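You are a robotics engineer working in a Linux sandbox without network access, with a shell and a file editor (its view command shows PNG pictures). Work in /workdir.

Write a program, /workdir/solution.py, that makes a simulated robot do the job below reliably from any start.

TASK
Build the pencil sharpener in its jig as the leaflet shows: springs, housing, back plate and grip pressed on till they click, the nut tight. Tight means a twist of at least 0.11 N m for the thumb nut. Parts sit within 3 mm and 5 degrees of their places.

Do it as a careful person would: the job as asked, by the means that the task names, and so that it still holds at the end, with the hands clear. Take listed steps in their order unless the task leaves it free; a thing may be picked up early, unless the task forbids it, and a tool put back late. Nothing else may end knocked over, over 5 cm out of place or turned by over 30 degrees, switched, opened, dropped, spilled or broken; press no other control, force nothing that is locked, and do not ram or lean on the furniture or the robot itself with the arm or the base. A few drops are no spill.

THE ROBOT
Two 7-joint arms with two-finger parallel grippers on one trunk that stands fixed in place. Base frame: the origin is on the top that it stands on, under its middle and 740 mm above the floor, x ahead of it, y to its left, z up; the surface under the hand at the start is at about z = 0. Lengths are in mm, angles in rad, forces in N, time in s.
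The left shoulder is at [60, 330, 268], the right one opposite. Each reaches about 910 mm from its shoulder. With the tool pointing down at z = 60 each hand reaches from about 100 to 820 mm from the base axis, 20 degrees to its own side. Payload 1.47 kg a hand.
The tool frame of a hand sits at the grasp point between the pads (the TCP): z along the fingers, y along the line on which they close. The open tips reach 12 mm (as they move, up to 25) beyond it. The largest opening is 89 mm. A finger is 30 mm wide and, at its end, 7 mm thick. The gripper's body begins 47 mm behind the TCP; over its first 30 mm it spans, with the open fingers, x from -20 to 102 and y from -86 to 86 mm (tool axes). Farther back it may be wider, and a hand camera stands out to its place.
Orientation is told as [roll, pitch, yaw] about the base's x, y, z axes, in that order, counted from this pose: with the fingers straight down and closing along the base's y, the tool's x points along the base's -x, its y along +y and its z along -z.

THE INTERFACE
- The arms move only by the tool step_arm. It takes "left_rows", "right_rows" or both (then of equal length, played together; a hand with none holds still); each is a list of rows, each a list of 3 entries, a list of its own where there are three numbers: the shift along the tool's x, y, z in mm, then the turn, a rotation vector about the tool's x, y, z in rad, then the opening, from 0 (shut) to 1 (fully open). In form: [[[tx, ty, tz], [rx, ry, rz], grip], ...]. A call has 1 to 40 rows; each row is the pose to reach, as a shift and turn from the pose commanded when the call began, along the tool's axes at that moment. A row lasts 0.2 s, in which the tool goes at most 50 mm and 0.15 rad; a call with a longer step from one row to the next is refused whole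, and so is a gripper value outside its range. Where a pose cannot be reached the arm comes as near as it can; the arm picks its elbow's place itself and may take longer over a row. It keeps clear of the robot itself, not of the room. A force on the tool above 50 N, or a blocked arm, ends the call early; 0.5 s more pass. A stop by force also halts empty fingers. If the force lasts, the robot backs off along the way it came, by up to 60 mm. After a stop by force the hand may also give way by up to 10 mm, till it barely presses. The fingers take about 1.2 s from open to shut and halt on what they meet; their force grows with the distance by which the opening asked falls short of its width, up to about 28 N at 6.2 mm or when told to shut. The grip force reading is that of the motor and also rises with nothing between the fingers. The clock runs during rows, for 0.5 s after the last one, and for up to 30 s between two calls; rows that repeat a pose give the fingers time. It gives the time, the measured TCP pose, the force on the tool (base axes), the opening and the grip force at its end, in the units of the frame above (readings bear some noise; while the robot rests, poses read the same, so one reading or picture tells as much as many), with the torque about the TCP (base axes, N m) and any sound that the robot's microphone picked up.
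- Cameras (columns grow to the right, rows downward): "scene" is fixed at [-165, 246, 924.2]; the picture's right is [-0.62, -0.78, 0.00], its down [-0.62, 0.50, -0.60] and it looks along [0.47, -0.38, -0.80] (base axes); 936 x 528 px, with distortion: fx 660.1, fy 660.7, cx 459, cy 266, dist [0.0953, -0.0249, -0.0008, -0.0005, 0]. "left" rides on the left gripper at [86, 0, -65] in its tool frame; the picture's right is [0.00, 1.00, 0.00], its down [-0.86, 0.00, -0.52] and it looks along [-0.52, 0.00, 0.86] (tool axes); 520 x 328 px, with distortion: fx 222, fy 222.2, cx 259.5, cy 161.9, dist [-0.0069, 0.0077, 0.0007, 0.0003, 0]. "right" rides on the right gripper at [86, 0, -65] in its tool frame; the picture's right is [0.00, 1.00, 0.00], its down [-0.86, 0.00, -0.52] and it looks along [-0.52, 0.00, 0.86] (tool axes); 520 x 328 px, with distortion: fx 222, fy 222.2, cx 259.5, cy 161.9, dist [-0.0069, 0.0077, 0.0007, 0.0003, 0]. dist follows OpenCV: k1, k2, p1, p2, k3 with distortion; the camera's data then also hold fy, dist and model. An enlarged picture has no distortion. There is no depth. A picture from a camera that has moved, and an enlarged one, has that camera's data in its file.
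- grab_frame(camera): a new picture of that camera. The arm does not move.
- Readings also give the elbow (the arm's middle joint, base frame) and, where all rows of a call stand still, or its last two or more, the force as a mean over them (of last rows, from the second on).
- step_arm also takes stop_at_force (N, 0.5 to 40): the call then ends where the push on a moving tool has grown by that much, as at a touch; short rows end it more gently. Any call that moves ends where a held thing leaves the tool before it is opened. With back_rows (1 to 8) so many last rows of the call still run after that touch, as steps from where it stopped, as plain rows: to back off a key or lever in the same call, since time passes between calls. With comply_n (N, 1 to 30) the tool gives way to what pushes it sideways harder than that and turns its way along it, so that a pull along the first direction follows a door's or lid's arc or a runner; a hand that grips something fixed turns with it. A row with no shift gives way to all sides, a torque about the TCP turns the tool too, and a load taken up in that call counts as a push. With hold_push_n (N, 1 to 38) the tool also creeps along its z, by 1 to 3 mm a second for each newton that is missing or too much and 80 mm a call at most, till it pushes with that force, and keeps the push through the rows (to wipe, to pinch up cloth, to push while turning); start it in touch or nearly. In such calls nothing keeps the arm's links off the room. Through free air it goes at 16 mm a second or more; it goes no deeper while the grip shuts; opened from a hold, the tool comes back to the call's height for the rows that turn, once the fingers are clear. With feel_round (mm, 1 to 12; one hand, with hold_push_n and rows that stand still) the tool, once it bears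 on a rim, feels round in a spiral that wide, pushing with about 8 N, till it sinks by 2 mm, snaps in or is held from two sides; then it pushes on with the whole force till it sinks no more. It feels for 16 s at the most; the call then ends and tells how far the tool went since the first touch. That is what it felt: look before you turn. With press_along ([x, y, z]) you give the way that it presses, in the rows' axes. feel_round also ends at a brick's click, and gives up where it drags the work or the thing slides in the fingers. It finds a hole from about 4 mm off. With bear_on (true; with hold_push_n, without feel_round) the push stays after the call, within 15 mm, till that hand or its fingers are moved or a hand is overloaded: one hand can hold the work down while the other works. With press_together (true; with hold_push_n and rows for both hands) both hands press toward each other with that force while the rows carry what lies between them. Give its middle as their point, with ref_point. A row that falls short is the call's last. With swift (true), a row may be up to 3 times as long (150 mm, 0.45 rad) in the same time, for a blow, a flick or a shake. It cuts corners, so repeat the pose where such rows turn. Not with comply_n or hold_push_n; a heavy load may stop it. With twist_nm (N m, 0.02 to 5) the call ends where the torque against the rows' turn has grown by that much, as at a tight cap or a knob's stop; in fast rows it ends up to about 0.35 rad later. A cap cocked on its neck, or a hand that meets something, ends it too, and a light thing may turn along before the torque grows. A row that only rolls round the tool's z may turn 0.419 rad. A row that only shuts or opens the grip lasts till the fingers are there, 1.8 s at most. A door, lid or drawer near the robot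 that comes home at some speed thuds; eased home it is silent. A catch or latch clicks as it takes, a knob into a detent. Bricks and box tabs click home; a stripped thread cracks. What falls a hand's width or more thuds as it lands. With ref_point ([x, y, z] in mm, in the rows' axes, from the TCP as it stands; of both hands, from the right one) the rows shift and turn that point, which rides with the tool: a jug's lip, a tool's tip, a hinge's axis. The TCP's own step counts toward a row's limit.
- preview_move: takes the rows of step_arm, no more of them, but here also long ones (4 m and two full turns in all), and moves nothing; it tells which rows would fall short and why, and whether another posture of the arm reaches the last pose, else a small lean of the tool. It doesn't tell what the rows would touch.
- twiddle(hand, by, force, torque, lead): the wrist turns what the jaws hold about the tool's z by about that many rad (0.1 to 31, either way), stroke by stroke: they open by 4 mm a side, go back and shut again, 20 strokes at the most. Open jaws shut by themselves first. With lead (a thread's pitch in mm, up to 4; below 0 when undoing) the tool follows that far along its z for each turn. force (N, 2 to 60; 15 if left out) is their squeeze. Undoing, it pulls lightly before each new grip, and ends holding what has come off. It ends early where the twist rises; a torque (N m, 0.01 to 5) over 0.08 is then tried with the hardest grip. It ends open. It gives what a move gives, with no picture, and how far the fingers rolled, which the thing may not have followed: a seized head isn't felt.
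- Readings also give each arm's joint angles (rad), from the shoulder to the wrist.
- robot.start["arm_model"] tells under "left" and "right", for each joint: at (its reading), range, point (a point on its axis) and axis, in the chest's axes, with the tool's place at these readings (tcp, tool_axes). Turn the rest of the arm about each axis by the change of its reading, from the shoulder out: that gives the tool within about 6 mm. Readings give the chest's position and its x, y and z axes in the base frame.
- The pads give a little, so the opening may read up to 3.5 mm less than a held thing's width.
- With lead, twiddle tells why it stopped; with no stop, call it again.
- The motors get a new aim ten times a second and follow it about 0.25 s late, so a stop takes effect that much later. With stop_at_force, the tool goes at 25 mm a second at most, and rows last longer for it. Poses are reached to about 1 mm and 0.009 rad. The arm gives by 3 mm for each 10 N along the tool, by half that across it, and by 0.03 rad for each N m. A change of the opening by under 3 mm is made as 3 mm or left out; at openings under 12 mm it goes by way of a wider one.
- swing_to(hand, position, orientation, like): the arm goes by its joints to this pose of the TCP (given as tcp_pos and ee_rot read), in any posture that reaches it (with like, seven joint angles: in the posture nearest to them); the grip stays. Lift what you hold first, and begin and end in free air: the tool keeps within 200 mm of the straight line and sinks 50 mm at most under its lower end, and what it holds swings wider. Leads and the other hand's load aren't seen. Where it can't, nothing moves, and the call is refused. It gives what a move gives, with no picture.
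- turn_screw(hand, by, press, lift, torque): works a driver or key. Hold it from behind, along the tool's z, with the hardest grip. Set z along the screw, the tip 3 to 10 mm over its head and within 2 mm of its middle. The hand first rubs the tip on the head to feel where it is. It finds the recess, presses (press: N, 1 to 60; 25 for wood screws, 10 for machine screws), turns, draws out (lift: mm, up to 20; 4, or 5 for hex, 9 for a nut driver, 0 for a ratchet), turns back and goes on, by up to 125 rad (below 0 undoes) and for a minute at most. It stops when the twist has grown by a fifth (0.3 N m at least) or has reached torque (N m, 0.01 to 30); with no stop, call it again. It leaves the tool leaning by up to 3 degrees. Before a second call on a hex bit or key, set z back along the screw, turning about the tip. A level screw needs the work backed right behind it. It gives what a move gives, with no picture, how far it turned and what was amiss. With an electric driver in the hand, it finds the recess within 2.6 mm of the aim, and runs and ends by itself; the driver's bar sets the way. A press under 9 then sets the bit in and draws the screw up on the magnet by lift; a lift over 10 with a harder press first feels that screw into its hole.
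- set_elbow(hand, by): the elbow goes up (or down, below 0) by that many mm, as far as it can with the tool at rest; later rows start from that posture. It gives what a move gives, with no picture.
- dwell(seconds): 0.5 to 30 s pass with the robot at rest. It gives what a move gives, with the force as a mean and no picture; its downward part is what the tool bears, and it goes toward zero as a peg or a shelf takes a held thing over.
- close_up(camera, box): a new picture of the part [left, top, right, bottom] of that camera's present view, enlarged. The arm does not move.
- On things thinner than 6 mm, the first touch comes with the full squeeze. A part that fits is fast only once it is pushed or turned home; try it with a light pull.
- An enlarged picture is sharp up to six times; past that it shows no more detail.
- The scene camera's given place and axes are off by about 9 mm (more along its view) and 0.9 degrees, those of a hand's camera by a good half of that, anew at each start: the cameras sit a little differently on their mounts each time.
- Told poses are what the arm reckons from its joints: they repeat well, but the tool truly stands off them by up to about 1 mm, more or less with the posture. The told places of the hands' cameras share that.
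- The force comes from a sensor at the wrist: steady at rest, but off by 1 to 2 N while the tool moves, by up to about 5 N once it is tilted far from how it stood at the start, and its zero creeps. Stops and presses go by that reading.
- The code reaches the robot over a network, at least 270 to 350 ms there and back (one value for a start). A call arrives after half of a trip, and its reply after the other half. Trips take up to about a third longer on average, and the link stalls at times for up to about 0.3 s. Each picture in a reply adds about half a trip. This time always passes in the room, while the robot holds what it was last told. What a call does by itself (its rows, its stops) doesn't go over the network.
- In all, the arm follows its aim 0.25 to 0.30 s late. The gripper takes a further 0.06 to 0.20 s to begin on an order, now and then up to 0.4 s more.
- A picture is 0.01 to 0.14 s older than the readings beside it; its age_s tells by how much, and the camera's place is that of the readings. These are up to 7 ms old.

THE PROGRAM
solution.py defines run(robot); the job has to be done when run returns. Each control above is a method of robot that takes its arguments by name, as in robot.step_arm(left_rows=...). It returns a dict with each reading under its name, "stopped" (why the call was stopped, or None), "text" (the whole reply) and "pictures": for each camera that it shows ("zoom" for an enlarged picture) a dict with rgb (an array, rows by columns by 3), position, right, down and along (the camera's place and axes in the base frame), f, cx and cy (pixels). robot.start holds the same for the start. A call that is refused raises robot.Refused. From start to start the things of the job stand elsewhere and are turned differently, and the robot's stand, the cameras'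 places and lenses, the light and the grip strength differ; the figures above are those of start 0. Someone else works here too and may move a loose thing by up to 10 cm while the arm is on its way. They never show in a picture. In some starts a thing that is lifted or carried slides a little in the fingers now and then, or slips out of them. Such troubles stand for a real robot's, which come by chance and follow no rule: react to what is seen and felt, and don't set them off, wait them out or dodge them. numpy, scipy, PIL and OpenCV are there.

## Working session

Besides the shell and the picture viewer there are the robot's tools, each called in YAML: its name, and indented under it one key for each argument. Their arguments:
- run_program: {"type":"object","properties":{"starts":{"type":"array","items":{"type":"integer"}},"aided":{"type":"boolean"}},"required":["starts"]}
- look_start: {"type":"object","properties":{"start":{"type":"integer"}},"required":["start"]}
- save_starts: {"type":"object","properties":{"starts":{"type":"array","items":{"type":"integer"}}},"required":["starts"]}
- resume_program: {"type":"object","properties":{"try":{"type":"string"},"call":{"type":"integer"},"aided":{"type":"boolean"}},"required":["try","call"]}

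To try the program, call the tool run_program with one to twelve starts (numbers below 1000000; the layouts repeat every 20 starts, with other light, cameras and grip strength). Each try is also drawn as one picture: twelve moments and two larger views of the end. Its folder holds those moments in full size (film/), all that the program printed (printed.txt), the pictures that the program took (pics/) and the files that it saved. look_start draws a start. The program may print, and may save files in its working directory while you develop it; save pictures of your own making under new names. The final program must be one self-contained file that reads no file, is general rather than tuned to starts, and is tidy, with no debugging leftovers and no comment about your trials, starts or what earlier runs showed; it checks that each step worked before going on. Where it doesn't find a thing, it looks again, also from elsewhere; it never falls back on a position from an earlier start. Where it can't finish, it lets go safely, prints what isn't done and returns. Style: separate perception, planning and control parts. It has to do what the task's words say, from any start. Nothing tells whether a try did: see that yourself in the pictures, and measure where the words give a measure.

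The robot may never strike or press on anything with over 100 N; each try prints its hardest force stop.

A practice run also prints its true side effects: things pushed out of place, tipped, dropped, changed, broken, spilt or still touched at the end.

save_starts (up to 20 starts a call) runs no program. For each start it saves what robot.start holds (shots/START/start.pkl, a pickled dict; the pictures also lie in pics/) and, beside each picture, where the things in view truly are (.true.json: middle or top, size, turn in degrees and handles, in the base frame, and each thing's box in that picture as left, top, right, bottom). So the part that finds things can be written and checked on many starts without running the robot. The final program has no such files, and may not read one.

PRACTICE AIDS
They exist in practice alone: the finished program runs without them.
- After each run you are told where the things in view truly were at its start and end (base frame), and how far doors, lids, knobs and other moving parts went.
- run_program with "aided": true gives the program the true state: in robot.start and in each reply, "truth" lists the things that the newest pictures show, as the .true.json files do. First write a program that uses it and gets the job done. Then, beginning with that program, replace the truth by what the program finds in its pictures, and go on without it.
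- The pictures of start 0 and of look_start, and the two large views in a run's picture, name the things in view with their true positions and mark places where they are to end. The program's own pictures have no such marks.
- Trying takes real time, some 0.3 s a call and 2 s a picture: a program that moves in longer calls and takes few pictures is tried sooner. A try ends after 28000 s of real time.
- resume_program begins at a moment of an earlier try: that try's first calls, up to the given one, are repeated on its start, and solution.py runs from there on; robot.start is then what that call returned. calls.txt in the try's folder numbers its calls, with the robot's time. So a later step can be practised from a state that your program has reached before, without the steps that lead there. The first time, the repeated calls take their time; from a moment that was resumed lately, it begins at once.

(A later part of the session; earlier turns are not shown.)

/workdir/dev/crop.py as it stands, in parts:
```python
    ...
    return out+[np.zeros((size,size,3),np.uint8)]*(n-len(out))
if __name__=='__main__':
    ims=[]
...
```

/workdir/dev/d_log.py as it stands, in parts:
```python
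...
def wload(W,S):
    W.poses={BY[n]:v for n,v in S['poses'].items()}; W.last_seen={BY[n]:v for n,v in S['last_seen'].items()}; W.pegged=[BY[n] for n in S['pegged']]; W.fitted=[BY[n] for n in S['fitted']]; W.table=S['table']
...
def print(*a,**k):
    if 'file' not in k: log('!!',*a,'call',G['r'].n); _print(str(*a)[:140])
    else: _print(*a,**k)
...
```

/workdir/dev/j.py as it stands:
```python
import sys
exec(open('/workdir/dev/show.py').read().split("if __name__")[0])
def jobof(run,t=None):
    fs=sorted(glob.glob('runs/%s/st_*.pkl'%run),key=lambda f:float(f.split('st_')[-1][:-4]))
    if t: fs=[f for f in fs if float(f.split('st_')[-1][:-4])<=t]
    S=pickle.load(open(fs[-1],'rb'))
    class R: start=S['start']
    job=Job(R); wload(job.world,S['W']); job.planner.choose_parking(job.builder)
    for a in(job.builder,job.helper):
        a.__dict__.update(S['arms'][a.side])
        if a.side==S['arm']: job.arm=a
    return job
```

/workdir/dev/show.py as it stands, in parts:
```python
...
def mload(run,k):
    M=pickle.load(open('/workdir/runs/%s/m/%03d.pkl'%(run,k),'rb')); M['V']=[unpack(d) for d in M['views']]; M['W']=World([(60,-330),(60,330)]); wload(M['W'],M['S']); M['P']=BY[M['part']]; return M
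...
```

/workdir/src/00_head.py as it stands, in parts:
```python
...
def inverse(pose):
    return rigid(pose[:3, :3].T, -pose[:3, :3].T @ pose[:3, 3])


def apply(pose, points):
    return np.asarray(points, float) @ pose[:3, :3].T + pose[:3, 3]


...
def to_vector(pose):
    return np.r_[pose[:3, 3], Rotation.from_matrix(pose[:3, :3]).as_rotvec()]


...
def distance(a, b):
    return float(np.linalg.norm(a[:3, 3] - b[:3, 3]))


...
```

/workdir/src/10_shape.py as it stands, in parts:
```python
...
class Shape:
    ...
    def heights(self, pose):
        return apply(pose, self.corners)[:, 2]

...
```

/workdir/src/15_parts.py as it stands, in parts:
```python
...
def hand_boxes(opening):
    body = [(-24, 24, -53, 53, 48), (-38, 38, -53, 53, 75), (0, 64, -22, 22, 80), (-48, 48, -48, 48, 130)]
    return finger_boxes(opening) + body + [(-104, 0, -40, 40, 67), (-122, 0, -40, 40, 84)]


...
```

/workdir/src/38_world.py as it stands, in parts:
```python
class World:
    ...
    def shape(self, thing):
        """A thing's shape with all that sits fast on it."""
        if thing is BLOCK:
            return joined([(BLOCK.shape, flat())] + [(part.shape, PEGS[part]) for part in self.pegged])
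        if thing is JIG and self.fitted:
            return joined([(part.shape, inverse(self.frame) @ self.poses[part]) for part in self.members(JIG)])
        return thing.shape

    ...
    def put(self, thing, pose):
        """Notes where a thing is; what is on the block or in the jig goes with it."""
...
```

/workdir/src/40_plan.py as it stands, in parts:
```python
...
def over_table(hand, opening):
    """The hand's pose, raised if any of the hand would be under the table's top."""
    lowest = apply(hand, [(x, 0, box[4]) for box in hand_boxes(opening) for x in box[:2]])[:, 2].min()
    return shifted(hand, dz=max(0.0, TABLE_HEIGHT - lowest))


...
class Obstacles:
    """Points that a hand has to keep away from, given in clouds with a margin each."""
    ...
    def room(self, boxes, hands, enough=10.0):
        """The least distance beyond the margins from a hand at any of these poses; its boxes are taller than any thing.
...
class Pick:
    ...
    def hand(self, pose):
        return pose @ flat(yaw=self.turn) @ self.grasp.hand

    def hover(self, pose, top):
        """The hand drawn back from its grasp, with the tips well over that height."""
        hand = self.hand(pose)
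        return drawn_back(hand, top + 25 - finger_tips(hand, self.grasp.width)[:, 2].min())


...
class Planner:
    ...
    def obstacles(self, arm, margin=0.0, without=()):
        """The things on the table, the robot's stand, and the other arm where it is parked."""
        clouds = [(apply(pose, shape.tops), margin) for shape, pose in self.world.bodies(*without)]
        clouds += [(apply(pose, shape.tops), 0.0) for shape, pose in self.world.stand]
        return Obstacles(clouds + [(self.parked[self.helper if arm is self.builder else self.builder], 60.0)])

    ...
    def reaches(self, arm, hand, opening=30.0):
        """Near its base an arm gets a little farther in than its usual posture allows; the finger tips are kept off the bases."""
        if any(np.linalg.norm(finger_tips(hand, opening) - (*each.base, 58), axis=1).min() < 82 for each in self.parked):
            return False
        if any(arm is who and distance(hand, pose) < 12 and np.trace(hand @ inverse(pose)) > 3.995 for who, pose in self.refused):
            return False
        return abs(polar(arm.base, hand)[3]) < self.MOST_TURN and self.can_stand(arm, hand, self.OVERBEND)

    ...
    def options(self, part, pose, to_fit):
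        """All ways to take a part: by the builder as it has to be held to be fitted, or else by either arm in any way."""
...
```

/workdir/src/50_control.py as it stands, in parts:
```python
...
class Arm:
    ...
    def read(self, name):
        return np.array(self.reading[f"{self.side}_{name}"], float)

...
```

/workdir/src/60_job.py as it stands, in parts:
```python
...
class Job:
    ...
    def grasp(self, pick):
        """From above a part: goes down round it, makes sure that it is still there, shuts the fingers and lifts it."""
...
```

View /workdir/pics/o.png

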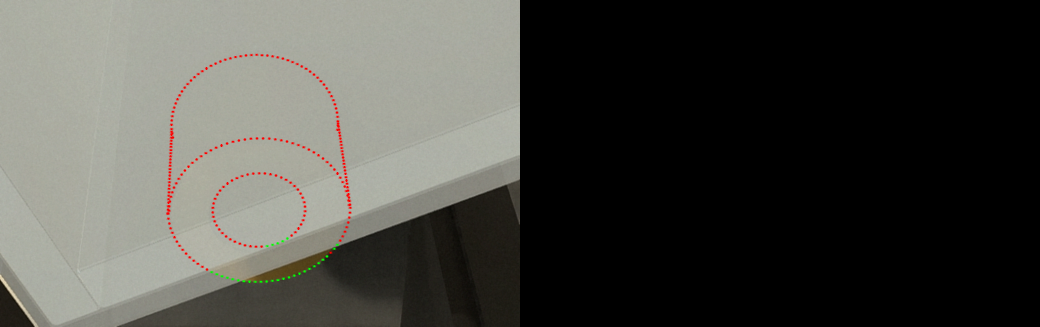

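```bash
cd /workdir; cat src/10_shape.py | sed -n 1,236p; cat src/20_view.py src/30_fit.py
```

```text
# =============================================================================
# Part models
# =============================================================================

TABLE_HEIGHT = 0.4
ROUND = 24


@dataclass
class Prism:
    """An upright solid between two heights; its first loop is the outline, the others are holes."""
    loops: list
    low: float
    high: float
    colour: str = ""
    clear: bool = False

    def __post_init__(self):
        self.starts = np.vstack(self.loops)
        self.runs = np.vstack([np.roll(loop, -1, 0) - loop for loop in self.loops])
        self.corner_min, self.corner_max = self.starts.min(0), self.starts.max(0)

    def covers(self, xy):
        rise = xy[:, None, 1] - self.starts[:, 1]
        spans = (rise >= 0) != (rise - self.runs[:, 1] >= 0)
        left = cross2(self.runs, xy[:, None] - self.starts) * self.runs[:, 1] > 0
        return (spans & left).sum(1) % 2 == 1

    @cached_property
    def corners(self):
        return np.r_[at_height(self.loops[0], self.low), at_height(self.loops[0], self.high)]

    def face(self, step):
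        """Points inside the top face."""
        xy = grid(self.corner_min, self.corner_max, step)
        return at_height(xy[self.covers(xy)], self.high)

    def border(self, step):
        """Points round the top face."""
        counts = np.ceil(np.linalg.norm(self.runs, axis=1) / step).astype(int)
        xy = [start + np.outer(np.arange(n) / max(n, 1), run) for start, run, n in zip(self.starts, self.runs, counts)]
        return at_height(np.vstack(xy), self.high)

    def blocks(self, points, eye):
        """Which of the sight lines from the points to the eye pass through this solid."""
        rays = eye - points
        slope = np.where(np.abs(rays[:, 2]) < 1e-6, 1e-6, rays[:, 2])
        t = np.sort(np.c_[self.low - points[:, 2], self.high - points[:, 2]] / slope[:, None], axis=1).clip(0, 1)
        a, b = points[:, :2] + t[:, :1] * rays[:, :2], points[:, :2] + t[:, 1:] * rays[:, :2]
        near = np.flatnonzero((t[:, 1] > t[:, 0]) & (np.maximum(a, b) > self.corner_min).all(1)
                              & (np.minimum(a, b) < self.corner_max).all(1))
        hit = np.zeros(len(points), bool)
        if len(near):
            a, step = a[near], (b - a)[near, None]
            gap = self.starts - a[:, None]
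            det = cross2(step, self.runs) + 1e-12
            s, u = cross2(gap, self.runs) / det, cross2(gap, step) / det
            hit[near] = ((s > 0) & (s < 1) & (u >= 0) & (u < 1)).any(1) | self.covers(a)
        return hit


class Shape:
    """A rigid thing: solids that hide and collide, and points on the edges that a camera can see.

    An edge point has a tangent and an outward direction.  With a radius it lies inside a rounded
    edge or on a cylinder's axis, and what is seen is the silhouette at that distance from it.
    """

    def __init__(self, spacing=1.0):
        self.spacing = spacing
        self.prisms = []
        self.rows = []
        self._edges = None

    @property
    def edges(self):
        if self._edges is None:
            table = np.vstack(self.rows)
            self._edges = table[:, :3], table[:, 3:6], table[:, 6:9], table[:, 9], table[:, 10]
        return self._edges

    @cached_property
    def tops(self):
        """Points on what a hand meets from above."""
        return np.vstack([points for p in self.prisms for points in (p.border(4 * self.spacing), p.face(8 * self.spacing))])

    @cached_property
    def corners(self):
        """Points that span the shape, and its origin, which is where it stands."""
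        return np.vstack([prism.corners for prism in self.prisms] + [(0, 0, 0)])

    @cached_property
    def radius(self):
        return float(np.linalg.norm(self.corners[:, :2], axis=1).max())

    @cached_property
    def height(self):
        return float(self.corners[:, 2].max())

    @cached_property
    def middle(self):
        return (self.corners.min(0) + self.corners.max(0)) / 2

    def heights(self, pose):
        return apply(pose, self.corners)[:, 2]

    def on_table(self, pose):
        """The pose in which it comes to rest when it is let go just over the table."""
        pose = upright(pose) if tilt_of(pose) < 0.3 else pose
        return shifted(pose, dz=TABLE_HEIGHT - self.heights(pose).min())

    @cached_property
    def rests(self):
        """The poses in which it lies still on the table without standing tall; the first one is upright."""
        columns = np.vstack([at_height(p.face(self.spacing)[:, :2], (p.low + p.high) / 2) for p in self.prisms])
        centre = np.average(columns, 0, np.concatenate([[p.high - p.low] * len(p.face(self.spacing)) for p in self.prisms]))
        planes = np.unique(ConvexHull(self.corners).equations.round(4), axis=0)
        ups, heights = -planes[:, :3], -planes @ (*centre, 1)
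        steady = ((heights * ups.T).T @ ups.T - heights).max(1) < 0.05
        ups = [(0, 0, 1), *ups[steady & (ups[:, 2] < 0.8) & (heights < centre[2] + 17)]]
        return np.array([self.on_table(leaning(np.arccos(z)) @ flat(yaw=-np.arctan2(y, x))) for x, y, z in ups])

    @cached_property
    def bounds(self):
        (x0, y0, low), (x1, y1, high) = self.corners.min(0), self.corners.max(0)
        return Prism([rectangle(x0, x1, y0, y1)], low, high)

    def count(self, length, least=2):
        return max(least, int(round(length / self.spacing)))

    def add(self, points, tangents, outward, radius=0.0, weight=1.0):
        n = len(points)
        self.rows.append(np.c_[points, np.broadcast_to(tangents, (n, 3)), np.broadcast_to(outward, (n, 3)),
                               np.full(n, radius), np.full(n, weight)])
        self._edges = None

    def line(self, a, b, outward, radius=0.0, weight=1.0):
        a, b = np.array(a, float), np.array(b, float)
        n = self.count(np.linalg.norm(b - a))
        self.add(a + np.outer((np.arange(n) + 0.5) / n, b - a), unit(b - a), outward, radius, weight)

    def arc(self, x, y, z, r, start=0.0, sweep=2 * np.pi, side=1, radius=0.0, weight=1.0):
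        n = self.count(r * sweep, int(sweep * 4))
        angle = start + sweep * (np.arange(n) + 0.5) / n
        c, s, zero = np.cos(angle), np.sin(angle), np.zeros(n)
        self.add(np.c_[x + r * c, y + r * s, zero + z], np.c_[-s, c, zero], np.c_[side * c, side * s, zero + 0.5],
                 radius, weight)

    def flanks(self, x, y, r, low, high, weight=1.0):
        """The two silhouettes of an upright cylinder."""
        for a, b in ((low, high), (high, low)):
            self.line((x, y, a), (x, y, b), (0, 0, 0), r, weight)

    def rim(self, x0, x1, y0, y1, z, corners=(0, 0), side=1, radius=0.0, weight=1.0):
        """A level rectangle; corners are the radii at its low-x and high-x ends."""
        back, front = corners
        self.line((x0 + back, y0, z), (x1 - front, y0, z), (0, -side, 0.5), radius, weight)
        self.line((x0 + back, y1, z), (x1 - front, y1, z), (0, side, 0.5), radius, weight)
        self.line((x0, y0 + back, z), (x0, y1 - back, z), (-side, 0, 0.5), radius, weight)
        self.line((x1, y0 + front, z), (x1, y1 - front, z), (side, 0, 0.5), radius, weight)
        for x, y, r, start in corner_arcs(x0, x1, y0, y1, corners):
            if r > 1:
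                self.arc(x, y, z, r, start, np.pi / 2, side, radius, weight)

    def uprights(self, x0, x1, y0, y1, low, high, corners=(0, 0), weight=1.0):
        for x, y, r, start in corner_arcs(x0, x1, y0, y1, corners):
            middle = start + np.pi / 4
            self.line((x, y, low), (x, y, high), (np.cos(middle), np.sin(middle), 0), r, weight)

    def solid(self, outline, low, high, colour, holes=(), clear=False):
        self.prisms.append(Prism([outline, *holes], low, high, colour, clear))

    def box(self, x0, x1, y0, y1, low, high, colour, corners=(0, 0), holes=(), bevel=0.0, weight=1.0, foot=0.5):
        """A block; its top edges may be rounded by the bevel, and its foot line counts less."""
        y0, y1 = sorted((y0, y1))
        self.solid(rectangle(x0, x1, y0, y1, corners), low, high - 0.6 * bevel, colour, holes)
        inner = tuple(max(0.0, r - bevel) for r in corners)
        self.rim(x0 + bevel, x1 - bevel, y0 + bevel, y1 - bevel, high - bevel, inner, 1, bevel, weight)
        if foot:
            self.rim(x0, x1, y0, y1, low + 0.5 * bevel, corners, weight=weight * foot)
        self.uprights(x0, x1, y0, y1, low + bevel, high - bevel, corners, weight)

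    def guide(self, x0, x1, y0, y1, low, high, colour, inset, taper):
        """A block whose top is chamfered."""
        y0, y1 = sorted((y0, y1))
        self.box(x0, x1, y0, y1, low, high - taper, colour)
        self.solid(rectangle(x0 + inset, x1 - inset, y0 + inset, y1 - inset), high - taper, high, colour)
        self.rim(x0 + inset, x1 - inset, y0 + inset, y1 - inset, high, weight=0.5)

    def cylinder(self, x, y, r, low, high, colour, bore=0.0, bevel=0.0, weight=1.0, foot=0.5):
        self.solid(circle(x, y, r), low, high - 0.6 * bevel, colour, [circle(x, y, bore)] if bore else ())
        self.flanks(x, y, r, low + bevel, high - bevel, weight)
        self.arc(x, y, high - bevel, r - bevel, radius=bevel, weight=weight)
        if foot:
            self.arc(x, y, low + bevel, r, weight=weight * foot)
        if bore:
            self.arc(x, y, high - bevel, bore, side=-1, weight=weight)

    def pin(self, x, y, r, low, high, colour, tip, taper=2.0, weight=1.0):
        """A rod whose end tapers to the tip radius."""
        self.solid(circle(x, y, r), low, high - taper, colour)
        self.solid(circle(x, y, tip), high - taper, high, colour)
        self.flanks(x, y, r, low + 1, high - taper, weight)
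        self.arc(x, y, high, tip, weight=weight)


def joined(bodies):
    """One shape made of several upright ones, given as (shape, pose)."""
    whole = Shape()
    for shape, pose in bodies:
        pose = upright(pose)
        turn, (x, y, z) = pose[:3, :3].T, pose[:3, 3]
        points, tangents, outward, radius, weight = shape.edges
        whole.rows.append(np.c_[apply(pose, points), tangents @ turn, outward @ turn, radius, weight])
        whole.prisms += [Prism([loop @ turn[:2, :2] + (x, y) for loop in p.loops], p.low + z, p.high + z, p.colour, p.clear)
                         for p in shape.prisms]
    return whole


def corner_arcs(x0, x1, y0, y1, corners):
    back, front = corners
    return [(x1 - front, y1 - front, front, 0.0), (x0 + back, y1 - back, back, np.pi / 2),
            (x0 + back, y0 + back, back, np.pi), (x1 - front, y0 + front, front, 1.5 * np.pi)]


def rectangle(x0, x1, y0, y1, corners=(0, 0)):
    return np.array([(x + r * np.cos(start + a), y + r * np.sin(start + a))
                     for x, y, r, start in corner_arcs(x0, x1, y0, y1, corners)
                     for a in np.linspace(0, np.pi / 2, 7 if r > 0 else 1)])


def circle(x, y, r):
    angle = np.linspace(0, 2 * np.pi, 16 if r < 6 else 32, endpoint=False)
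    return np.c_[x + r * np.cos(angle), y + r * np.sin(angle)]


# =============================================================================
# Perception
# =============================================================================

class View:
    """An undistorted picture by a hand's camera (x right, y down, z along the view), and how the hand stood."""

    def __init__(self, picture, hand, mount, opening):
        self.rgb = picture["rgb"]
        self.focal = picture["f"]
        self.centre = np.array([picture["cx"], picture["cy"]])
        self.size = np.array(self.rgb.shape[1::-1])
        self.hand, self.opening, self.fingers = hand, opening, (fingers_shape(opening), hand)
        self.pose = hand @ mount
        self._slopes = {}

    @cached_property
    def channels(self):
        """Brightness and two colour differences."""
        r, g, b = cv2.split(self.rgb.astype(np.float32))
        return cv2.merge([(r + g + b) / 3, r - g, (r + g) / 2 - b])

    def free_of(self, bodies=()):
        """One in the picture; zero at its border and where the fingers or these bodies are."""
        mask = np.zeros(self.size[::-1], np.float32)
        mask[1:-1, 1:-1] = 1
        for shape, pose in (self.fingers, *bodies):
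            for prism in shape.prisms:
                pixels = self.project(apply(pose, prism.corners)).clip(-9999, 9999).astype(np.int32)
                cv2.fillConvexPoly(mask, cv2.convexHull(pixels), 0)
        return cv2.erode(mask, np.ones((7, 7)))

    @cached_property
    def clear(self):
        return self.free_of()

    def sample(self, picture, points):
        """A picture's values where these points show; zero outside it."""
        if not len(points):
            return np.zeros((0, *picture.shape[2:]))
        pixels = self.project(points).astype(np.float32)
        rows = pixels.reshape(len(pixels), -1, 2)
        values = cv2.remap(picture, rows[..., 0], rows[..., 1], cv2.INTER_LINEAR)
        return values.reshape(*pixels.shape[:-1], *picture.shape[2:])

    def tints(self, points, bodies):
        """Brightness, red over green and yellow over blue, as logarithms, at those of the points that can be seen."""
        points = points[(self.sample(self.clear, points) > 0.99) & ~hidden(points, self.pose[:3, 3], bodies)]
        r, g, b = np.log(self.sample(self.rgb, points) + 6.0).T
        return np.c_[(r + g + b) / 3, r - g, (r + g) / 2 - b]

    def project(self, points):
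        local = (points - self.pose[:3, 3]) @ self.pose[:3, :3]
        return self.centre + self.focal * local[..., :2] / np.maximum(local[..., 2:], 1.0)

    def rays(self, pixels):
        pixels = (np.asarray(pixels, float) - self.centre) / self.focal
        return np.concatenate([pixels, np.ones_like(pixels[..., :1])], -1) @ self.pose[:3, :3].T

    def onto_plane(self, pixels, z):
        rays = self.rays(pixels)
        return self.pose[:3, 3] + rays * (z - self.pose[2, 3]) / np.minimum(rays[..., 2:], -1e-3)

    def contains(self, pixels, margin=3):
        return ((pixels > margin) & (pixels < self.size - 1 - margin)).all(-1)

    def slopes(self, blur):
        """The channels' gradients by column and by row, and the brightness."""
        if blur not in self._slopes:
            picture = cv2.GaussianBlur(self.channels, (0, 0), blur)
            self._slopes[blur] = [cv2.Scharr(picture, -1, dx, 1 - dx, scale=blur / 32) for dx in (1, 0)]
            self._slopes[blur].append(picture[..., 0] + 25.0)
        return self._slopes[blur]

    def edge_strength(self, pixels, normals, offsets, blur):
        """At places along each normal: the slope across the edge, and its contrast if it runs the expected way."""
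        tangents = normals[:, ::-1] * [-1, 1]
        across = along = level = 0.0
        for slide in (-1.5 * blur, 0.0, 1.5 * blur):
            at = ((pixels + slide * tangents)[:, None] + offsets[:, None] * normals[:, None]).astype(np.float32)
            gx, gy, light = (cv2.remap(g, at[..., 0], at[..., 1], cv2.INTER_LINEAR, borderMode=cv2.BORDER_REPLICATE)
                             for g in self.slopes(blur))
            across = across + gx * normals[:, None, :1] + gy * normals[:, None, 1:]
            along = along + gx * tangents[:, None, :1] + gy * tangents[:, None, 1:]
            level = level + light
        size = np.linalg.norm(across, axis=2)
        return size, np.maximum(0.0, size - 0.8 * np.linalg.norm(along, axis=2)) / level


def hidden(points, eye, bodies):
    """Which points the bodies, as (shape, pose), hide from the eye."""
    result = np.zeros(len(points), bool)
    for shape, pose in bodies:
        back = inverse(pose)
        local, local_eye = apply(back, points), apply(back, eye)
        behind = np.flatnonzero(~result & shape.bounds.blocks(local, local_eye))
        for prism in shape.prisms:
            if len(behind) and not prism.clear:
                hit = prism.blocks(local[behind], local_eye)
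                result[behind[hit]], behind = True, behind[~hit]
    return result


def contour(shape, pose, eye):
    """The shape's edge points as seen from the eye: places, tangents, outward directions and which of them exist."""
    points, tangents, outward, radius, _ = shape.edges
    standing = (radius > 0) & (np.abs(tangents[:, 2]) > 0.99)
    points, tangents, outward = apply(pose, points), tangents @ pose[:3, :3].T, outward @ pose[:3, :3].T
    sight = unit(points - eye)
    side = unit(np.cross(tangents, sight))
    facing = (side * outward).sum(1)
    side[facing < -1e-6] *= -1
    on_corner = np.abs(outward).sum(1) > 1e-6
    exists = ~(standing & on_corner & (np.abs(facing) < 0.7))
    outward = np.where(standing[:, None], side, outward)
    on_silhouette = standing | ((outward * sight).sum(1) > -0.35)
    side = np.where(on_silhouette[:, None], side, unit(outward + 0.5 * pose[:3, 2]))
    return points + radius[:, None] * side, tangents, outward, exists


class EdgeTrace:
    """The visible edge points of a shape in one view, with the picture's edges along their normals."""

    def __init__(self, view, shape, pose, others, reach, blur=1.0):
        eye = view.pose[:3, 3]
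        points, tangents, outward, exists = contour(shape, pose, eye)
        pixels = view.project(points)
        index = np.flatnonzero(exists & view.contains(pixels))
        index = index[~hidden(points[index] + 0.25 * outward[index], eye, [(shape, pose)])]
        free = points[index] + 0.25 * outward[index] + 0.8 * unit(eye - points[index])
        index = index[~hidden(free, eye, [view.fingers, *others])]
        self.view, self.index = view, index
        self.points, self.pixels = points[index], pixels[index]
        run = view.project(self.points + 0.01 * tangents[index]) - self.pixels
        self.normals = unit(run)[:, ::-1] * [1, -1]
        self.scale = view.focal / np.linalg.norm(pose[:3, 3] - eye)
        self.weights = shape.edges[4][index] * np.minimum(1.0, np.linalg.norm(run, axis=1) / 0.01 / self.scale + 0.1)
        steps = int(np.ceil(max(4.0, reach * self.scale) / (0.6 * blur)))
        self.offsets = np.arange(-steps, steps + 1) * 0.6 * blur
        if len(index):
            size, strength = view.edge_strength(self.pixels, self.normals, self.offsets, blur)
            self._find_peaks(size, strength)

    def _find_peaks(self, size, strength):
        before, here, after = size[:, :-2], size[:, 1:-1], size[:, 2:]
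        peak = (here > before) & (here >= after)
        quality = strength[:, 1:-1] ** 2
        quality = np.where(peak, quality / (quality + 0.025 ** 2), 0.0)
        bend = np.minimum(before - 2 * here + after, -1e-9)
        place = self.offsets[1:-1] + np.clip(0.5 * (before - after) / bend, -1, 1) * (self.offsets[1] - self.offsets[0])
        best = np.argsort(-quality, axis=1)[:, :max(4, len(self.offsets) // 8)]
        self.peaks, self.quality = np.take_along_axis(place, best, 1), np.take_along_axis(quality, best, 1)

    def displacement(self, points):
        return ((self.view.project(points) - self.pixels) * self.normals).sum(-1)

    def match(self, shift, width):
        """For edge points shifted along their normals: how far off the picture's edge is, and how sure that is."""
        miss = self.peaks - shift[:, None]
        share = self.quality * np.exp(-0.5 * (miss / width) ** 2)
        total = share.sum(1)
        return (share * miss).sum(1) / (total + 1e-9), total / (total + 0.25), share.max(1)


@dataclass
class Fit:
    """A pose found in pictures, and the share of its edges that the pictures bear out."""
    pose: np.ndarray
    score: float


def best_of(fits):
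    return max(fits, key=lambda fit: fit.score, default=Fit(flat(), 0.0))


def sensitivities(trace, pivot):
    """How far each edge point moves across its edge, in pixels, for small shifts and turns about the pivot."""
    arms = trace.points - pivot[:3, 3]
    moves = [np.broadcast_to(axis, arms.shape) for axis in pivot[:3, :3].T]
    moves += [np.cross(axis, arms) for axis in pivot[:3, :3].T]
    return np.stack([trace.displacement(trace.points + 1e-4 * move) / 1e-4 for move in moves], 1)


def traces_of(views, shape, pose, others, width):
    traces = []
    for view in views:
        scale = view.focal / np.linalg.norm(pose[:3, 3] - view.pose[:3, 3])
        trace = EdgeTrace(view, shape, pose, others, 2.5 * width, 1.0 if width * scale < 5 else 2.0)
        if len(trace.index):
            traces.append(trace)
    return traces


def settle(traces, jacobians, width, spread, offset):
    """The step in the unknowns that lays the edge points on the pictures' edges, given their prior spread."""
    step = np.zeros(len(spread))
    for _ in range(8):
        matrix, pull = np.diag(spread ** -2.0), -(offset + step) / spread ** 2
        for trace, jacobian in zip(traces, jacobians):
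            pixels = max(0.8, width * trace.scale)
            miss, sure, _ = trace.match(jacobian @ step, pixels)
            weight = sure * trace.weights / (3 * pixels ** 2)
            matrix += jacobian.T @ (jacobian * weight[:, None])
            pull += jacobian.T @ (weight * miss)
        step += np.linalg.solve(matrix, pull)
    return step


def rate(views, shape, pose, others=(), width=0.25):
    traces = traces_of(views, shape, pose, others, width)
    if not traces:
        return Fit(pose, 0.0)
    found = np.concatenate([t.match(np.zeros(len(t.index)), max(1.0, width * t.scale))[2] for t in traces])
    weights = np.concatenate([t.weights for t in traces])
    return Fit(pose, float(found @ weights / (weights.sum() + 3)))


def likeliest(views, shape, poses, others, count):
    """The poses, of many rough ones, that the views bear out best."""
    return sorted(poses, key=lambda pose: -rate(views, shape, pose, others, 1.5).score)[:count]


def refine(views, shape, pose, spread, others=(), widths=(1.5, 0.8, 0.4, 0.2, 0.2), pivot=None, width=0.25):
    """Fits a shape's pose; spread is the uncertainty of the given pose along and about the pivot's axes."""
    pivot = pose if pivot is None else pivot
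    spread, rest = np.array(spread, float), inverse(pivot) @ pose
    offset = np.zeros(6)
    for stage in widths:
        frame = pivot @ from_vector(offset)
        traces = traces_of(views, shape, frame @ rest, others, stage)
        step = settle(traces, [sensitivities(trace, frame) for trace in traces], stage, spread, offset)
        offset = to_vector(from_vector(offset) @ from_vector(step))
    return rate(views, shape, pivot @ from_vector(offset) @ rest, others, width)
```

```bash
cd /workdir; awk '/DROP B chuck/,0' runs/054_start155/log.txt | cut -c1-220 | sed -n 30,60p; awk '/DROP B housing/,0' runs/054_start153/log.txt | cut -c1-220 | head -20; grep -n -A14 "slipped" runs/054_start150/log.txt | cut -c1-220 | tail -20
```

```text
   seek chuck 0.10 [267.16 163.72]
   seek_fallen 019 chuck 0.55 at [273.52 158.41  23.07] tilt 1.57 views 6 truth[-0.7  1.3 -0. ] yaw 125.0 tilt 90
   seek chuck 0.19 [264.13 161.14]
   seek_fallen 020 chuck 0.49 at [272.88 160.01  23.1 ] tilt 1.59 views 6 truth[-0.2 -0.4  0.3] yaw 125.0 tilt 90
   seek chuck 0.07 [ 290.74 -452.05]
   seek_fallen 021 chuck 0.24 at [ 241.45 -427.5    23.45] tilt 1.58 views 6 truth[ 68.1 573.3  -0.4] yaw 125.0 tilt 90
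   approach right FETCH [567.22   1.24 100.34   0.55   0.65] w5 aside13 lean0.65 c3.4 t435.7
  022 locate chuck 0.52 [0.4 -0.1 -0.1|0.000 -0.020 -0.000] True truth[  7.6 -32.7   0. ] yaw 125.0 tilt 90
   approach right FETCH [566.39   1.24 100.46   0.57   0.65] w5 aside13 lean0.65 c3.4 t444.3
  023 locate chuck 0.52 [-0.1 -0.2 0.0|0.000 -0.001 -0.000] True truth[  7.6 -32.7  -0.1] yaw 125.0 tilt 90
  024 locate chuck 0.49 [-0.1 -0.2 -0.2|0.000 -0.010 -0.000] True truth[  8.  -32.6  -0.3] yaw 125.0 tilt 90
  025 locate_held chuck 0.52 (firm 0.52 loose 0.53) [-0.3 -0.1 -0.2|0.005 -0.011 0.002]  truth[  8.  -32.6  -0.1] yaw 125.0 tilt 90
!! Setback in 'fit the chuck': the fingers didn't get hold of the chuck. call 237
   seek chuck 0.07 [285.2  132.61]
   seek_fallen 026 chuck 0.31 at [275.27 147.82  23.19] tilt 1.57 views 6 truth[  7.5 -33.1  -0.3] yaw 125.0 tilt 90
   seek chuck 0.18 [264.28 160.49]
   seek_fallen 027 chuck 0.43 at [272.99 159.46  23.04] tilt 1.59 views 6 truth[-0.3  0.1  0.4] yaw 125.0 tilt 90
   seek chuck 0.09 [286.39 134.85]
   seek_fallen 028 chuck 0.54 at [273.65 159.38  23.34] tilt 1.58 views 6 truth[-0.9  0.3 -0.3] yaw 125.0 tilt 90
   seek chuck 0.07 [ 330.52 -196.39]
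   seek_fallen 029 chuck 0.19 at [ 314.71 -234.32   23.36] tilt 1.57 views 6 truth[ -5.9 364.4  -0.4] yaw 125.0 tilt 90
   seek chuck 0.23 [267.57 157.63]
   seek_fallen 030 chuck 0.40 at [272.98 159.87  23.07] tilt 1.59 views 6 truth[-0.3 -0.3  0.3] yaw 125.0 tilt 90
   seek chuck 0.16 [275.46 156.14]
   seek_fallen 031 chuck 0.60 at [273.19 159.68  23.36] tilt 1.58 views 6 truth[-0.6 -0.2 -0.3] yaw 125.0 tilt 90
   seek chuck 0.05 [ 291.77 -447.44]
   seek_fallen 032 chuck 0.22 at [ 240.27 -418.19   23.54] tilt 1.58 views 6 truth[ 69.6 562.8  -0.4] yaw 125.0 tilt 90
   seek chuck 0.07 [ 296.04 -442.25]
   seek_fallen 033 chuck 0.21 at [ 268.63 -244.36   24.06] tilt 1.60 views 6 truth[ 39.9 373.8  -0.4] yaw 125.0 tilt 90
!! Stopped: the chuck is nowhere to be seen call 310
== end call 310 t 587.0 real 830 cpu 197 pics 164
DROP B housing [280.61 -91.83 121.75]
!! Setback in 'fit the housing': dropped on purpose. call 461
   seek housing 0.26 [252.04   7.4 ]
   seek_fallen 117 housing 0.75 at [242.43  28.32  29.06] tilt 1.58 views 6 truth[0.4 0.1 0.1] yaw -156.0 tilt 90
   approach right FETCH [319.39   1.18 107.69   0.82   0.  ] w3 aside-13 lean0 c3.4 t897.3
  118 locate housing 0.74 [-0.1 0.3 0.1|0.000 -0.005 0.000] True truth[ 0.7  0.2 -0.2] yaw -156.0 tilt 90
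   # 483 step_arm touch  [182.7, -35.5, 83.1] t 900.4
!! Setback in 'fit the housing': the fingers met something beside the housing. call 483
  119 locate_fitted drawer 0.47 [0.3 -0.1 0.0|-0.000 0.000 -0.000] seat [-0.3 0.3 0.1|-0.000 0.000 0.002]  truth[-0.1  0.3 -0.2] yaw -90.0 tilt 0
  120 seated drawer 0.48 [0.2 -0.1 0.4|-0.001 0.004 -0.000] seat [-0.3 0.3 0.5|-0.001 0.004 0.003] True truth[-0.1  0.3 -0.6] yaw -90.0 tilt 0
   seek housing 0.26 [252.96   5.01]
   seek_fallen 121 housing 0.85 at [263.68 -19.38  29.08] tilt 1.57 views 6 truth[-0.2  0.5  0.1] yaw -156.0 tilt 90
   approach right FETCH [413.3    1.02 107.61   0.98   0.  ] w3 aside13 lean0 c3.4 t963.9
  122 locate housing 0.80 [-0.4 -0.2 0.4|-0.000 -0.001 0.000] True truth[ 0.3  0.3 -0.1] yaw -156.0 tilt 90
   # 509 step_arm touch  [275.1, 22.6, 83.2] t 967.1
!! Setback in 'fit the housing': the fingers met something beside the housing. call 509
  123 locate_fitted drawer 0.47 [-0.1 0.1 0.0|-0.000 0.000 0.000] seat [-0.3 0.4 0.1|-0.000 0.000 0.003]  truth[-0.   0.2 -0.2] yaw -90.0 tilt 0
  124 seated drawer 0.48 [-0.1 0.1 0.3|-0.001 0.003 0.000] seat [-0.4 0.4 0.4|-0.001 0.003 0.002] True truth[-0.1  0.2 -0.5] yaw -90.0 tilt 0
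   seek housing 0.26 [251.91   4.67]
   seek_fallen 125 housing 0.86 at [263.61 -19.47  29.08] tilt 1.57 views 6 truth[-0.2  0.6  0.1] yaw -156.0 tilt 90
242-  118 locate housing 0.82 [-0.1 0.1 0.2|0.000 0.000 -0.000] True truth[ 1.4 -0.2 -0.5] yaw -67.0 tilt 0
243-  119 locate_held housing 0.83 (firm 0.83 loose 0.83) [0.4 -0.2 -0.1|0.001 0.005 -0.002]  truth[ 1.4  0.  -0.4] yaw -66.0 tilt 0
244-  120 locate_held housing 0.90 (firm 0.90 loose 0.90) [0.3 -0.2 -0.2|0.001 0.006 -0.003]  truth[ 0.6 -0.2 -0.1] yaw -66.0 tilt 0
245-   grasp w 58.0 now 58.0 F[ 1.2 -1.1 -1.4]
246-   # 489 step_arm stopped in row 8 (right hand): the held thing left the tool; the commanded pose is now the measured one  [410.0, 107.7, 141.4] t 810.4
247:!! Setback in 'fit the housing': the part slipped out of the fingers. call 489
248-  121 locate_fitted drawer 0.50 [0.6 -0.9 0.0|0.000 0.000 -0.001] seat [-0.3 -0.3 0.1|0.000 0.000 -0.000]  truth[ 1.1 -0.4  0.1] yaw -90.0 tilt 0
249-  122 seated drawer 0.52 [0.6 -0.8 0.5|0.001 0.005 -0.001] seat [-0.4 -0.2 0.6|0.001 0.005 -0.000] True truth[ 1.  -0.4 -0.4] yaw -90.0 tilt 0
250-   seek housing 0.34 [430.15 243.94]
251-   seek_fallen 123 housing 0.81 at [430.45 213.34  29.12] tilt 1.57 views 6 truth[ 0.5 -0.3 -0.1] yaw -163.0 tilt 90
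252-   approach right FETCH [645.18   1.1  107.7    0.47   0.  ] w3 aside13 lean0 c4.1 t868.0
253-  124 locate housing 0.76 [-0.2 0.2 0.3|-0.000 -0.000 0.000] True truth[ 0.8 -0.6  0. ] yaw -163.0 tilt 90
254-   # 513 step_arm touch  [349.8, 247.4, 83.1] t 871.3
255-!! Setback in 'fit the housing': the fingers met something beside the housing. call 513
256-  125 locate_fitted drawer 0.48 [0.0 0.4 0.1|0.000 0.000 0.001] seat [-0.3 0.2 0.2|0.000 0.000 0.001]  truth[ 1.1 -0.8  0. ] yaw -90.0 tilt 0
257-  126 seated drawer 0.50 [0.1 0.4 0.6|0.000 0.004 0.001] seat [-0.2 0.2 0.8|0.000 0.004 0.001] True truth[ 0.9 -0.8 -0.5] yaw -90.0 tilt 0
258-   seek housing 0.27 [429.06 239.9 ]
259-   seek_fallen 127 housing 0.82 at [430.11 214.15  29.42] tilt 1.57 views 6 truth[ 0.9 -1.1 -0.1] yaw -180.0 tilt 90
260-   approach right FETCH [701.42   0.97 108.16   0.6    0.  ] w3 aside13 lean0 c4.2 t931.3
261-  128 locate housing 0.76 [0.3 -0.3 -0.2|0.000 -0.006 0.000] True truth[ 0.7 -0.8 -0.5] yaw -180.0 tilt 90
```

```bash
cd /workdir; for s in 149 157; do echo "#### $s"; awk '/DROP B spindle/,0' runs/054_start$s/log.txt | cut -c1-200 | head -12; done; sed -n '/^def look_alikes/,/^def /p;/^def examine/,/^def /p;/^def share_in_view/,/^def /p' src/35_search.py; cat /tmp/b.py | head -40; grep -n "clear" src/*.py | grep -v '"""' | cut -c1-170
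```

```text
#### 149
DROP B spindle [ 341.86 -177.57   87.25]
!! Setback in 'fit the spindle': dropped on purpose. call 406
   seek spindle 0.22 [ 407.94 -213.33]
   seek_fallen 086 spindle 0.44 at [ 409.06 -210.16    9.29] tilt 1.65 views 6 truth[-1.1  0.1 -0.2] yaw -177.0 tilt 95
!! Setback in 'fit the spindle': there is no way to take the spindle. call 420
   seek spindle 0.19 [ 399.96 -217.19]
   seek_fallen 087 spindle 0.52 at [ 407.02 -210.1     9.55] tilt 1.65 views 6 truth[-2.6  0.2 -4.5] yaw -177.0 tilt 95
!! Setback in 'fit the spindle': there is no way to take the spindle. call 435
   seek spindle 0.16 [ 297.54 -209.74]
   seek_fallen 088 spindle 0.52 at [ 407.19 -210.22    8.96] tilt 1.65 views 6 truth[-0.4  0.1  0.3] yaw -177.0 tilt 95
!! Setback in 'fit the spindle': there is no way to take the spindle. call 449
   seek spindle 0.16 [ 297.04 -210.04]
#### 157
DROP B spindle [ 283.84 -218.07   72.03]
!! Setback in 'fit the spindle': dropped on purpose. call 256
   seek spindle 0.23 [ 278.36 -178.6 ]
   seek_fallen 069 spindle 0.41 at [ 301.82 -190.73    4.95] tilt 1.31 views 6 truth[ 0.7 -0.1  0.1] yaw 27.0 tilt 75
!! Setback in 'fit the spindle': there is no way to take the spindle. call 276
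   seek spindle 0.15 [ 231.34 -285.87]
   seek_fallen 070 spindle 0.41 at [ 302.25 -190.21    5.27] tilt 1.32 views 6 truth[ 0.6 -0.2  0.2] yaw 27.0 tilt 75
!! Setback in 'fit the spindle': there is no way to take the spindle. call 291
   seek spindle 0.16 [ 282.1 -184.1]
   seek_fallen 071 spindle 0.34 at [ 303.48 -190.8     6.01] tilt 1.42 views 6 truth[1.  1.1 3.5] yaw 27.0 tilt 75
   seek spindle 0.20 [ 305.03 -184.07]
   seek_fallen 072 spindle 0.36 at [ 303.13 -196.25    9.38] tilt 1.64 views 6 truth[0.3 2.4 9.7] yaw 27.0 tilt 75
def share_in_view(views, shape, pose, others):
    points = apply(pose, shape.edges[0][::5] + (0, 0, 0.5))
    seen = [(view.sample(view.clear, points) > 0.5) & ~hidden(points, view.pose[:3, 3], others)
            for view in best_views(views, shape, pose, 3)]
    return float(np.any(seen, 0).mean()) if seen else 0.0


def colour_match(views, shape, pose, others):
def examine(views, shape, pose, turns, others, slack=0.0):
    """Fits a thing that may be at about this pose, with slack also higher or aslant; the score is for edges and colours."""
    views, slant = best_views(views, shape, pose, 3), 1e-4 + 0.05 * slack
    spread = (4, 4, 0.05 + slack, slant, slant, 1e-4 if turns == ROUND and tilt_of(pose) < 0.1 else 0.06)
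    fit = refine(views, shape, pose, spread, others, (2.5, 1.5, 0.8, 0.6)[slack > 0:], flat(*apply(pose, shape.middle)), 0.6)
    return replace(fit, score=fit.score * min(1.0, 0.3 + 1.4 * colour_match(views, shape, fit.pose, others)))


def search(views, shape, turns, low, high, others):
def look_alikes(shape, pose, turns):
    """The other poses in which a thing shows much the same outline: turned by quarters, and a round or fallen one end for end."""
    middle = flat(*(shape.prisms[0].corner_min + shape.prisms[0].corner_max) / 2, shape.height / 2)
    flips = (0, np.pi) if turns == ROUND or tilt_of(pose) > 0.6 else (0,)
    quarters = range(1 if turns == ROUND else 4)
    return [pose @ middle @ leaning(flip) @ flat(yaw=quarter * np.pi / 2) @ inverse(middle) for flip in flips for quarter in quarters][1:]


def find_heading(views, shape, pose, spread, others):
exec(open('/workdir/dev/j.py').read())
np.set_printoptions(suppress=True,linewidth=200,precision=2)
job=jobof('046_start132',106); W=job.world; P=job.planner
part=COLLAR; pose=W.poses[part]; print(pose[:3,3],part.shape.height,part.handles,part.grasps)
itself = Obstacles([(apply(pose, points), 0.0) for points in (part.shape.tops, part.shape.corners)])
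n=0
for pick in P.options(part,pose,False):
    ob=P.obstacles(pick.arm,without=[part])
    boxes, hands = hand_boxes(pick.grasp.opening), [pick.hand(pose), pick.hover(pose, part.shape.heights(pose).max())]
    r=ob.room(boxes,hands); s=itself.room(boxes,hands[:1])
    if r>2 and s>1 and P.can_shut(hands[0],pick.grasp.width) and P.reaches(pick.arm,hands[0],pick.grasp.opening):
        print(pick.arm.side,round(pick.cost,1),pick.grasp.lean,pick.grasp.aside,pick.grasp.gape,round(r,1),round(s,1),polar(pick.arm.base,hands[0]), round(min(np.linalg.norm(finger_tips(hands[0], pick.grasp.opening) - (*job.builder.base, 58), axis=1)),1)); n+=1
        if n>40: break
src/10_shape.py:16:    clear: bool = False
src/10_shape.py:170:    def solid(self, outline, low, high, colour, holes=(), clear=False):
src/10_shape.py:171:        self.prisms.append(Prism([outline, *holes], low, high, colour, clear))
src/10_shape.py:215:        whole.prisms += [Prism([loop @ turn[:2, :2] + (x, y) for loop in p.loops], p.low + z, p.high + z, p.colour, p.clear)
src/15_parts.py:64:    shape.solid(rectangle(-21, 21, -23, 23), 0, 54, "clear", clear=True)
src/15_parts.py:175:        shape.solid(rectangle(x0, x1 + 4, -210, 210), z0 - 5, z1, "white", clear=True)
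src/20_view.py:34:    def clear(self):
src/20_view.py:48:        points = points[(self.sample(self.clear, points) > 0.99) & ~hidden(points, self.pose[:3, 3], bodies)]
src/20_view.py:98:            if len(behind) and not prism.clear:
src/35_search.py:87:        return (view.clear[row, column].sum() / len(points)) ** 2 * view.focal / np.linalg.norm(pose[:3, 3] - view.pose[:3, 3])
src/35_search.py:95:    seen = [(view.sample(view.clear, points) > 0.5) & ~hidden(points, view.pose[:3, 3], others)
src/35_search.py:188:    picture = cv2.merge([np.log(cv2.GaussianBlur(light, (0, 0), 1.5) + 10), view.clear])
src/36_fallen.py:31:        sums[:, near] = weights @ np.exp(-self.gaps[direction, row, column] / (width * scale.T[0])), weights @ self.view.clear[row, column]
src/38_world.py:120:        The ring gear's heading is easily mistaken from afar.  The clear drawer hardly shows from near by when it lies
src/60_job.py:64:            raise Unreachable(f"the {arm.side} arm has no clear way")
src/60_job.py:254:        self.planner.refused.clear()
```

```bash
cd /workdir; cat > dev/why.py <<'EOF'
"""why.py run k : why picks are refused for the pose in a logged measurement"""
exec(open('/workdir/dev/j.py').read())
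from collections import Counter
np.set_printoptions(suppress=True,linewidth=200,precision=2)
def setup(run,k):
    M=mload(run,k); job=jobof(run); wload(job.world,M['S']); job.world.put(M['P'],M['pose']); return job,M
def why(job,part):
    W=job.world; P=job.planner; pose=W.poses[part]; C=Counter()
    itself = Obstacles([(apply(pose, points), 0.0) for points in (part.shape.tops, part.shape.corners)])
    obs={a:P.obstacles(a,without=[part]) for a in (job.builder,job.helper)}
    for pick in P.options(part,pose,False):
        boxes, hands = hand_boxes(pick.grasp.opening), [pick.hand(pose), pick.hover(pose, part.shape.heights(pose).max())]
        r=obs[pick.arm].room(boxes,hands); s=itself.room(boxes,hands[:1])
        key=(pick.arm.side,pick.grasp.lean,pick.grasp.aside,round(pick.grasp.width),'room %.0f'%r,'self' if s<=1 else '', 'table' if distance(over_table(hands[0], pick.grasp.width), hands[0])>=.5 else '', 'reach' if not P.reaches(pick.arm,hands[0],pick.grasp.opening) else '', round(pick.cost))
        C[key]+=1
    return C
if __name__=='__main__':
    job,M=setup(sys.argv[1],int(sys.argv[2])); W=job.world; part=M['P']
    print(to_vector(inverse(W.frame)@W.poses[part]), {p.name:(inverse(W.frame)@v)[:2,3].round() for p,v in W.poses.items() if distance(v,W.poses[part])<250})
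    for k,n in sorted(why(job,part).items())[:int(sys.argv[3]) if len(sys.argv)>3 else 40]: print(k,n)
    print(job.planner.pick(part))
EOF
python dev/why.py 054_start149 86 | cut -c1-250; python dev/why.py 054_start157 69 | cut -c1-250; python dev/crop.py 054_start149:86 054_start157:69
```

```text
[163.17 -40.59   8.88   0.22   2.17  -2.  ] {'jig': array([0., 0.]), 'leaflet': array([271., -30.]), 'roller': array([  70., -196.]), 'pegged block': array([  72., -211.]), 'back plate': array([ 48., 172.]), 'collar': array([ -53., -124.]), 'chuck': 
('right', -1.1, -16, 8, 'room -1', '', '', '', 0) 1
('right', -1.1, -16, 8, 'room -1', '', '', '', 1) 1
('right', -1.1, -16, 8, 'room -1', '', '', '', 10) 1
('right', -1.1, -16, 8, 'room -1', '', '', '', 11) 1
('right', 0, -13, 8, 'room -1', '', '', '', 4) 2
('right', 0, -13, 8, 'room -1', 'self', '', '', 4) 2
('right', 0, 0, 8, 'room -1', '', '', '', 4) 4
('right', 0, 13, 8, 'room -1', '', '', '', 4) 2
('right', 0, 13, 8, 'room -1', 'self', '', '', 4) 2
('right', 0.47, 13, 8, 'room -1', '', '', '', 4) 4
('right', 0.65, 13, 8, 'room -1', '', '', '', 4) 4
None
[  5.45 -70.45   4.36  -0.48  -1.22  -0.22] {'jig': array([0., 0.]), 'leaflet': array([249., -84.]), 'roller': array([  21., -187.]), 'pegged block': array([  21., -202.]), 'back plate': array([ 43., 173.]), 'ring gear': array([ -87., -236.]), 'colla
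('right', -1.1, -16, 8, 'room -1', '', '', '', 0) 3
('right', -1.1, -16, 8, 'room -1', '', '', '', 1) 6
('right', -1.1, -16, 8, 'room -1', '', '', '', 2) 3
('right', -1.1, -16, 8, 'room -1', '', '', '', 9) 7
('right', -1.1, -16, 8, 'room -1', '', '', '', 10) 4
('right', -1.1, -16, 8, 'room -1', 'self', '', '', 9) 1
('right', 0, -13, 8, 'room -1', '', '', '', 4) 1
('right', 0, -13, 8, 'room -1', '', '', '', 5) 9
('right', 0, -13, 8, 'room -1', '', '', '', 6) 12
('right', 0, -13, 8, 'room -1', 'self', '', '', 5) 2
('right', 0, 0, 8, 'room -1', '', '', '', 5) 12
('right', 0, 0, 8, 'room -1', '', '', '', 6) 12
('right', 0, 13, 8, 'room -1', '', '', '', 5) 10
('right', 0, 13, 8, 'room -1', '', '', '', 6) 12
('right', 0, 13, 8, 'room -1', 'self', '', '', 6) 2
('right', 0.47, 13, 8, 'room -1', '', '', '', 1) 8
('right', 0.47, 13, 8, 'room -1', '', '', '', 2) 3
('right', 0.47, 13, 8, 'room -1', '', '', '', 4) 5
('right', 0.47, 13, 8, 'room -1', '', '', '', 5) 7
('right', 0.47, 13, 8, 'room -1', 'self', '', '', 1) 1
('right', 0.65, 13, 8, 'room -1', '', '', '', 0) 1
('right', 0.65, 13, 8, 'room -1', '', '', '', 1) 8
('right', 0.65, 13, 8, 'room -1', '', '', '', 2) 3
('right', 0.65, 13, 8, 'room -1', '', '', '', 4) 5
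('right', 0.65, 13, 8, 'room -1', '', '', '', 5) 7
None
```

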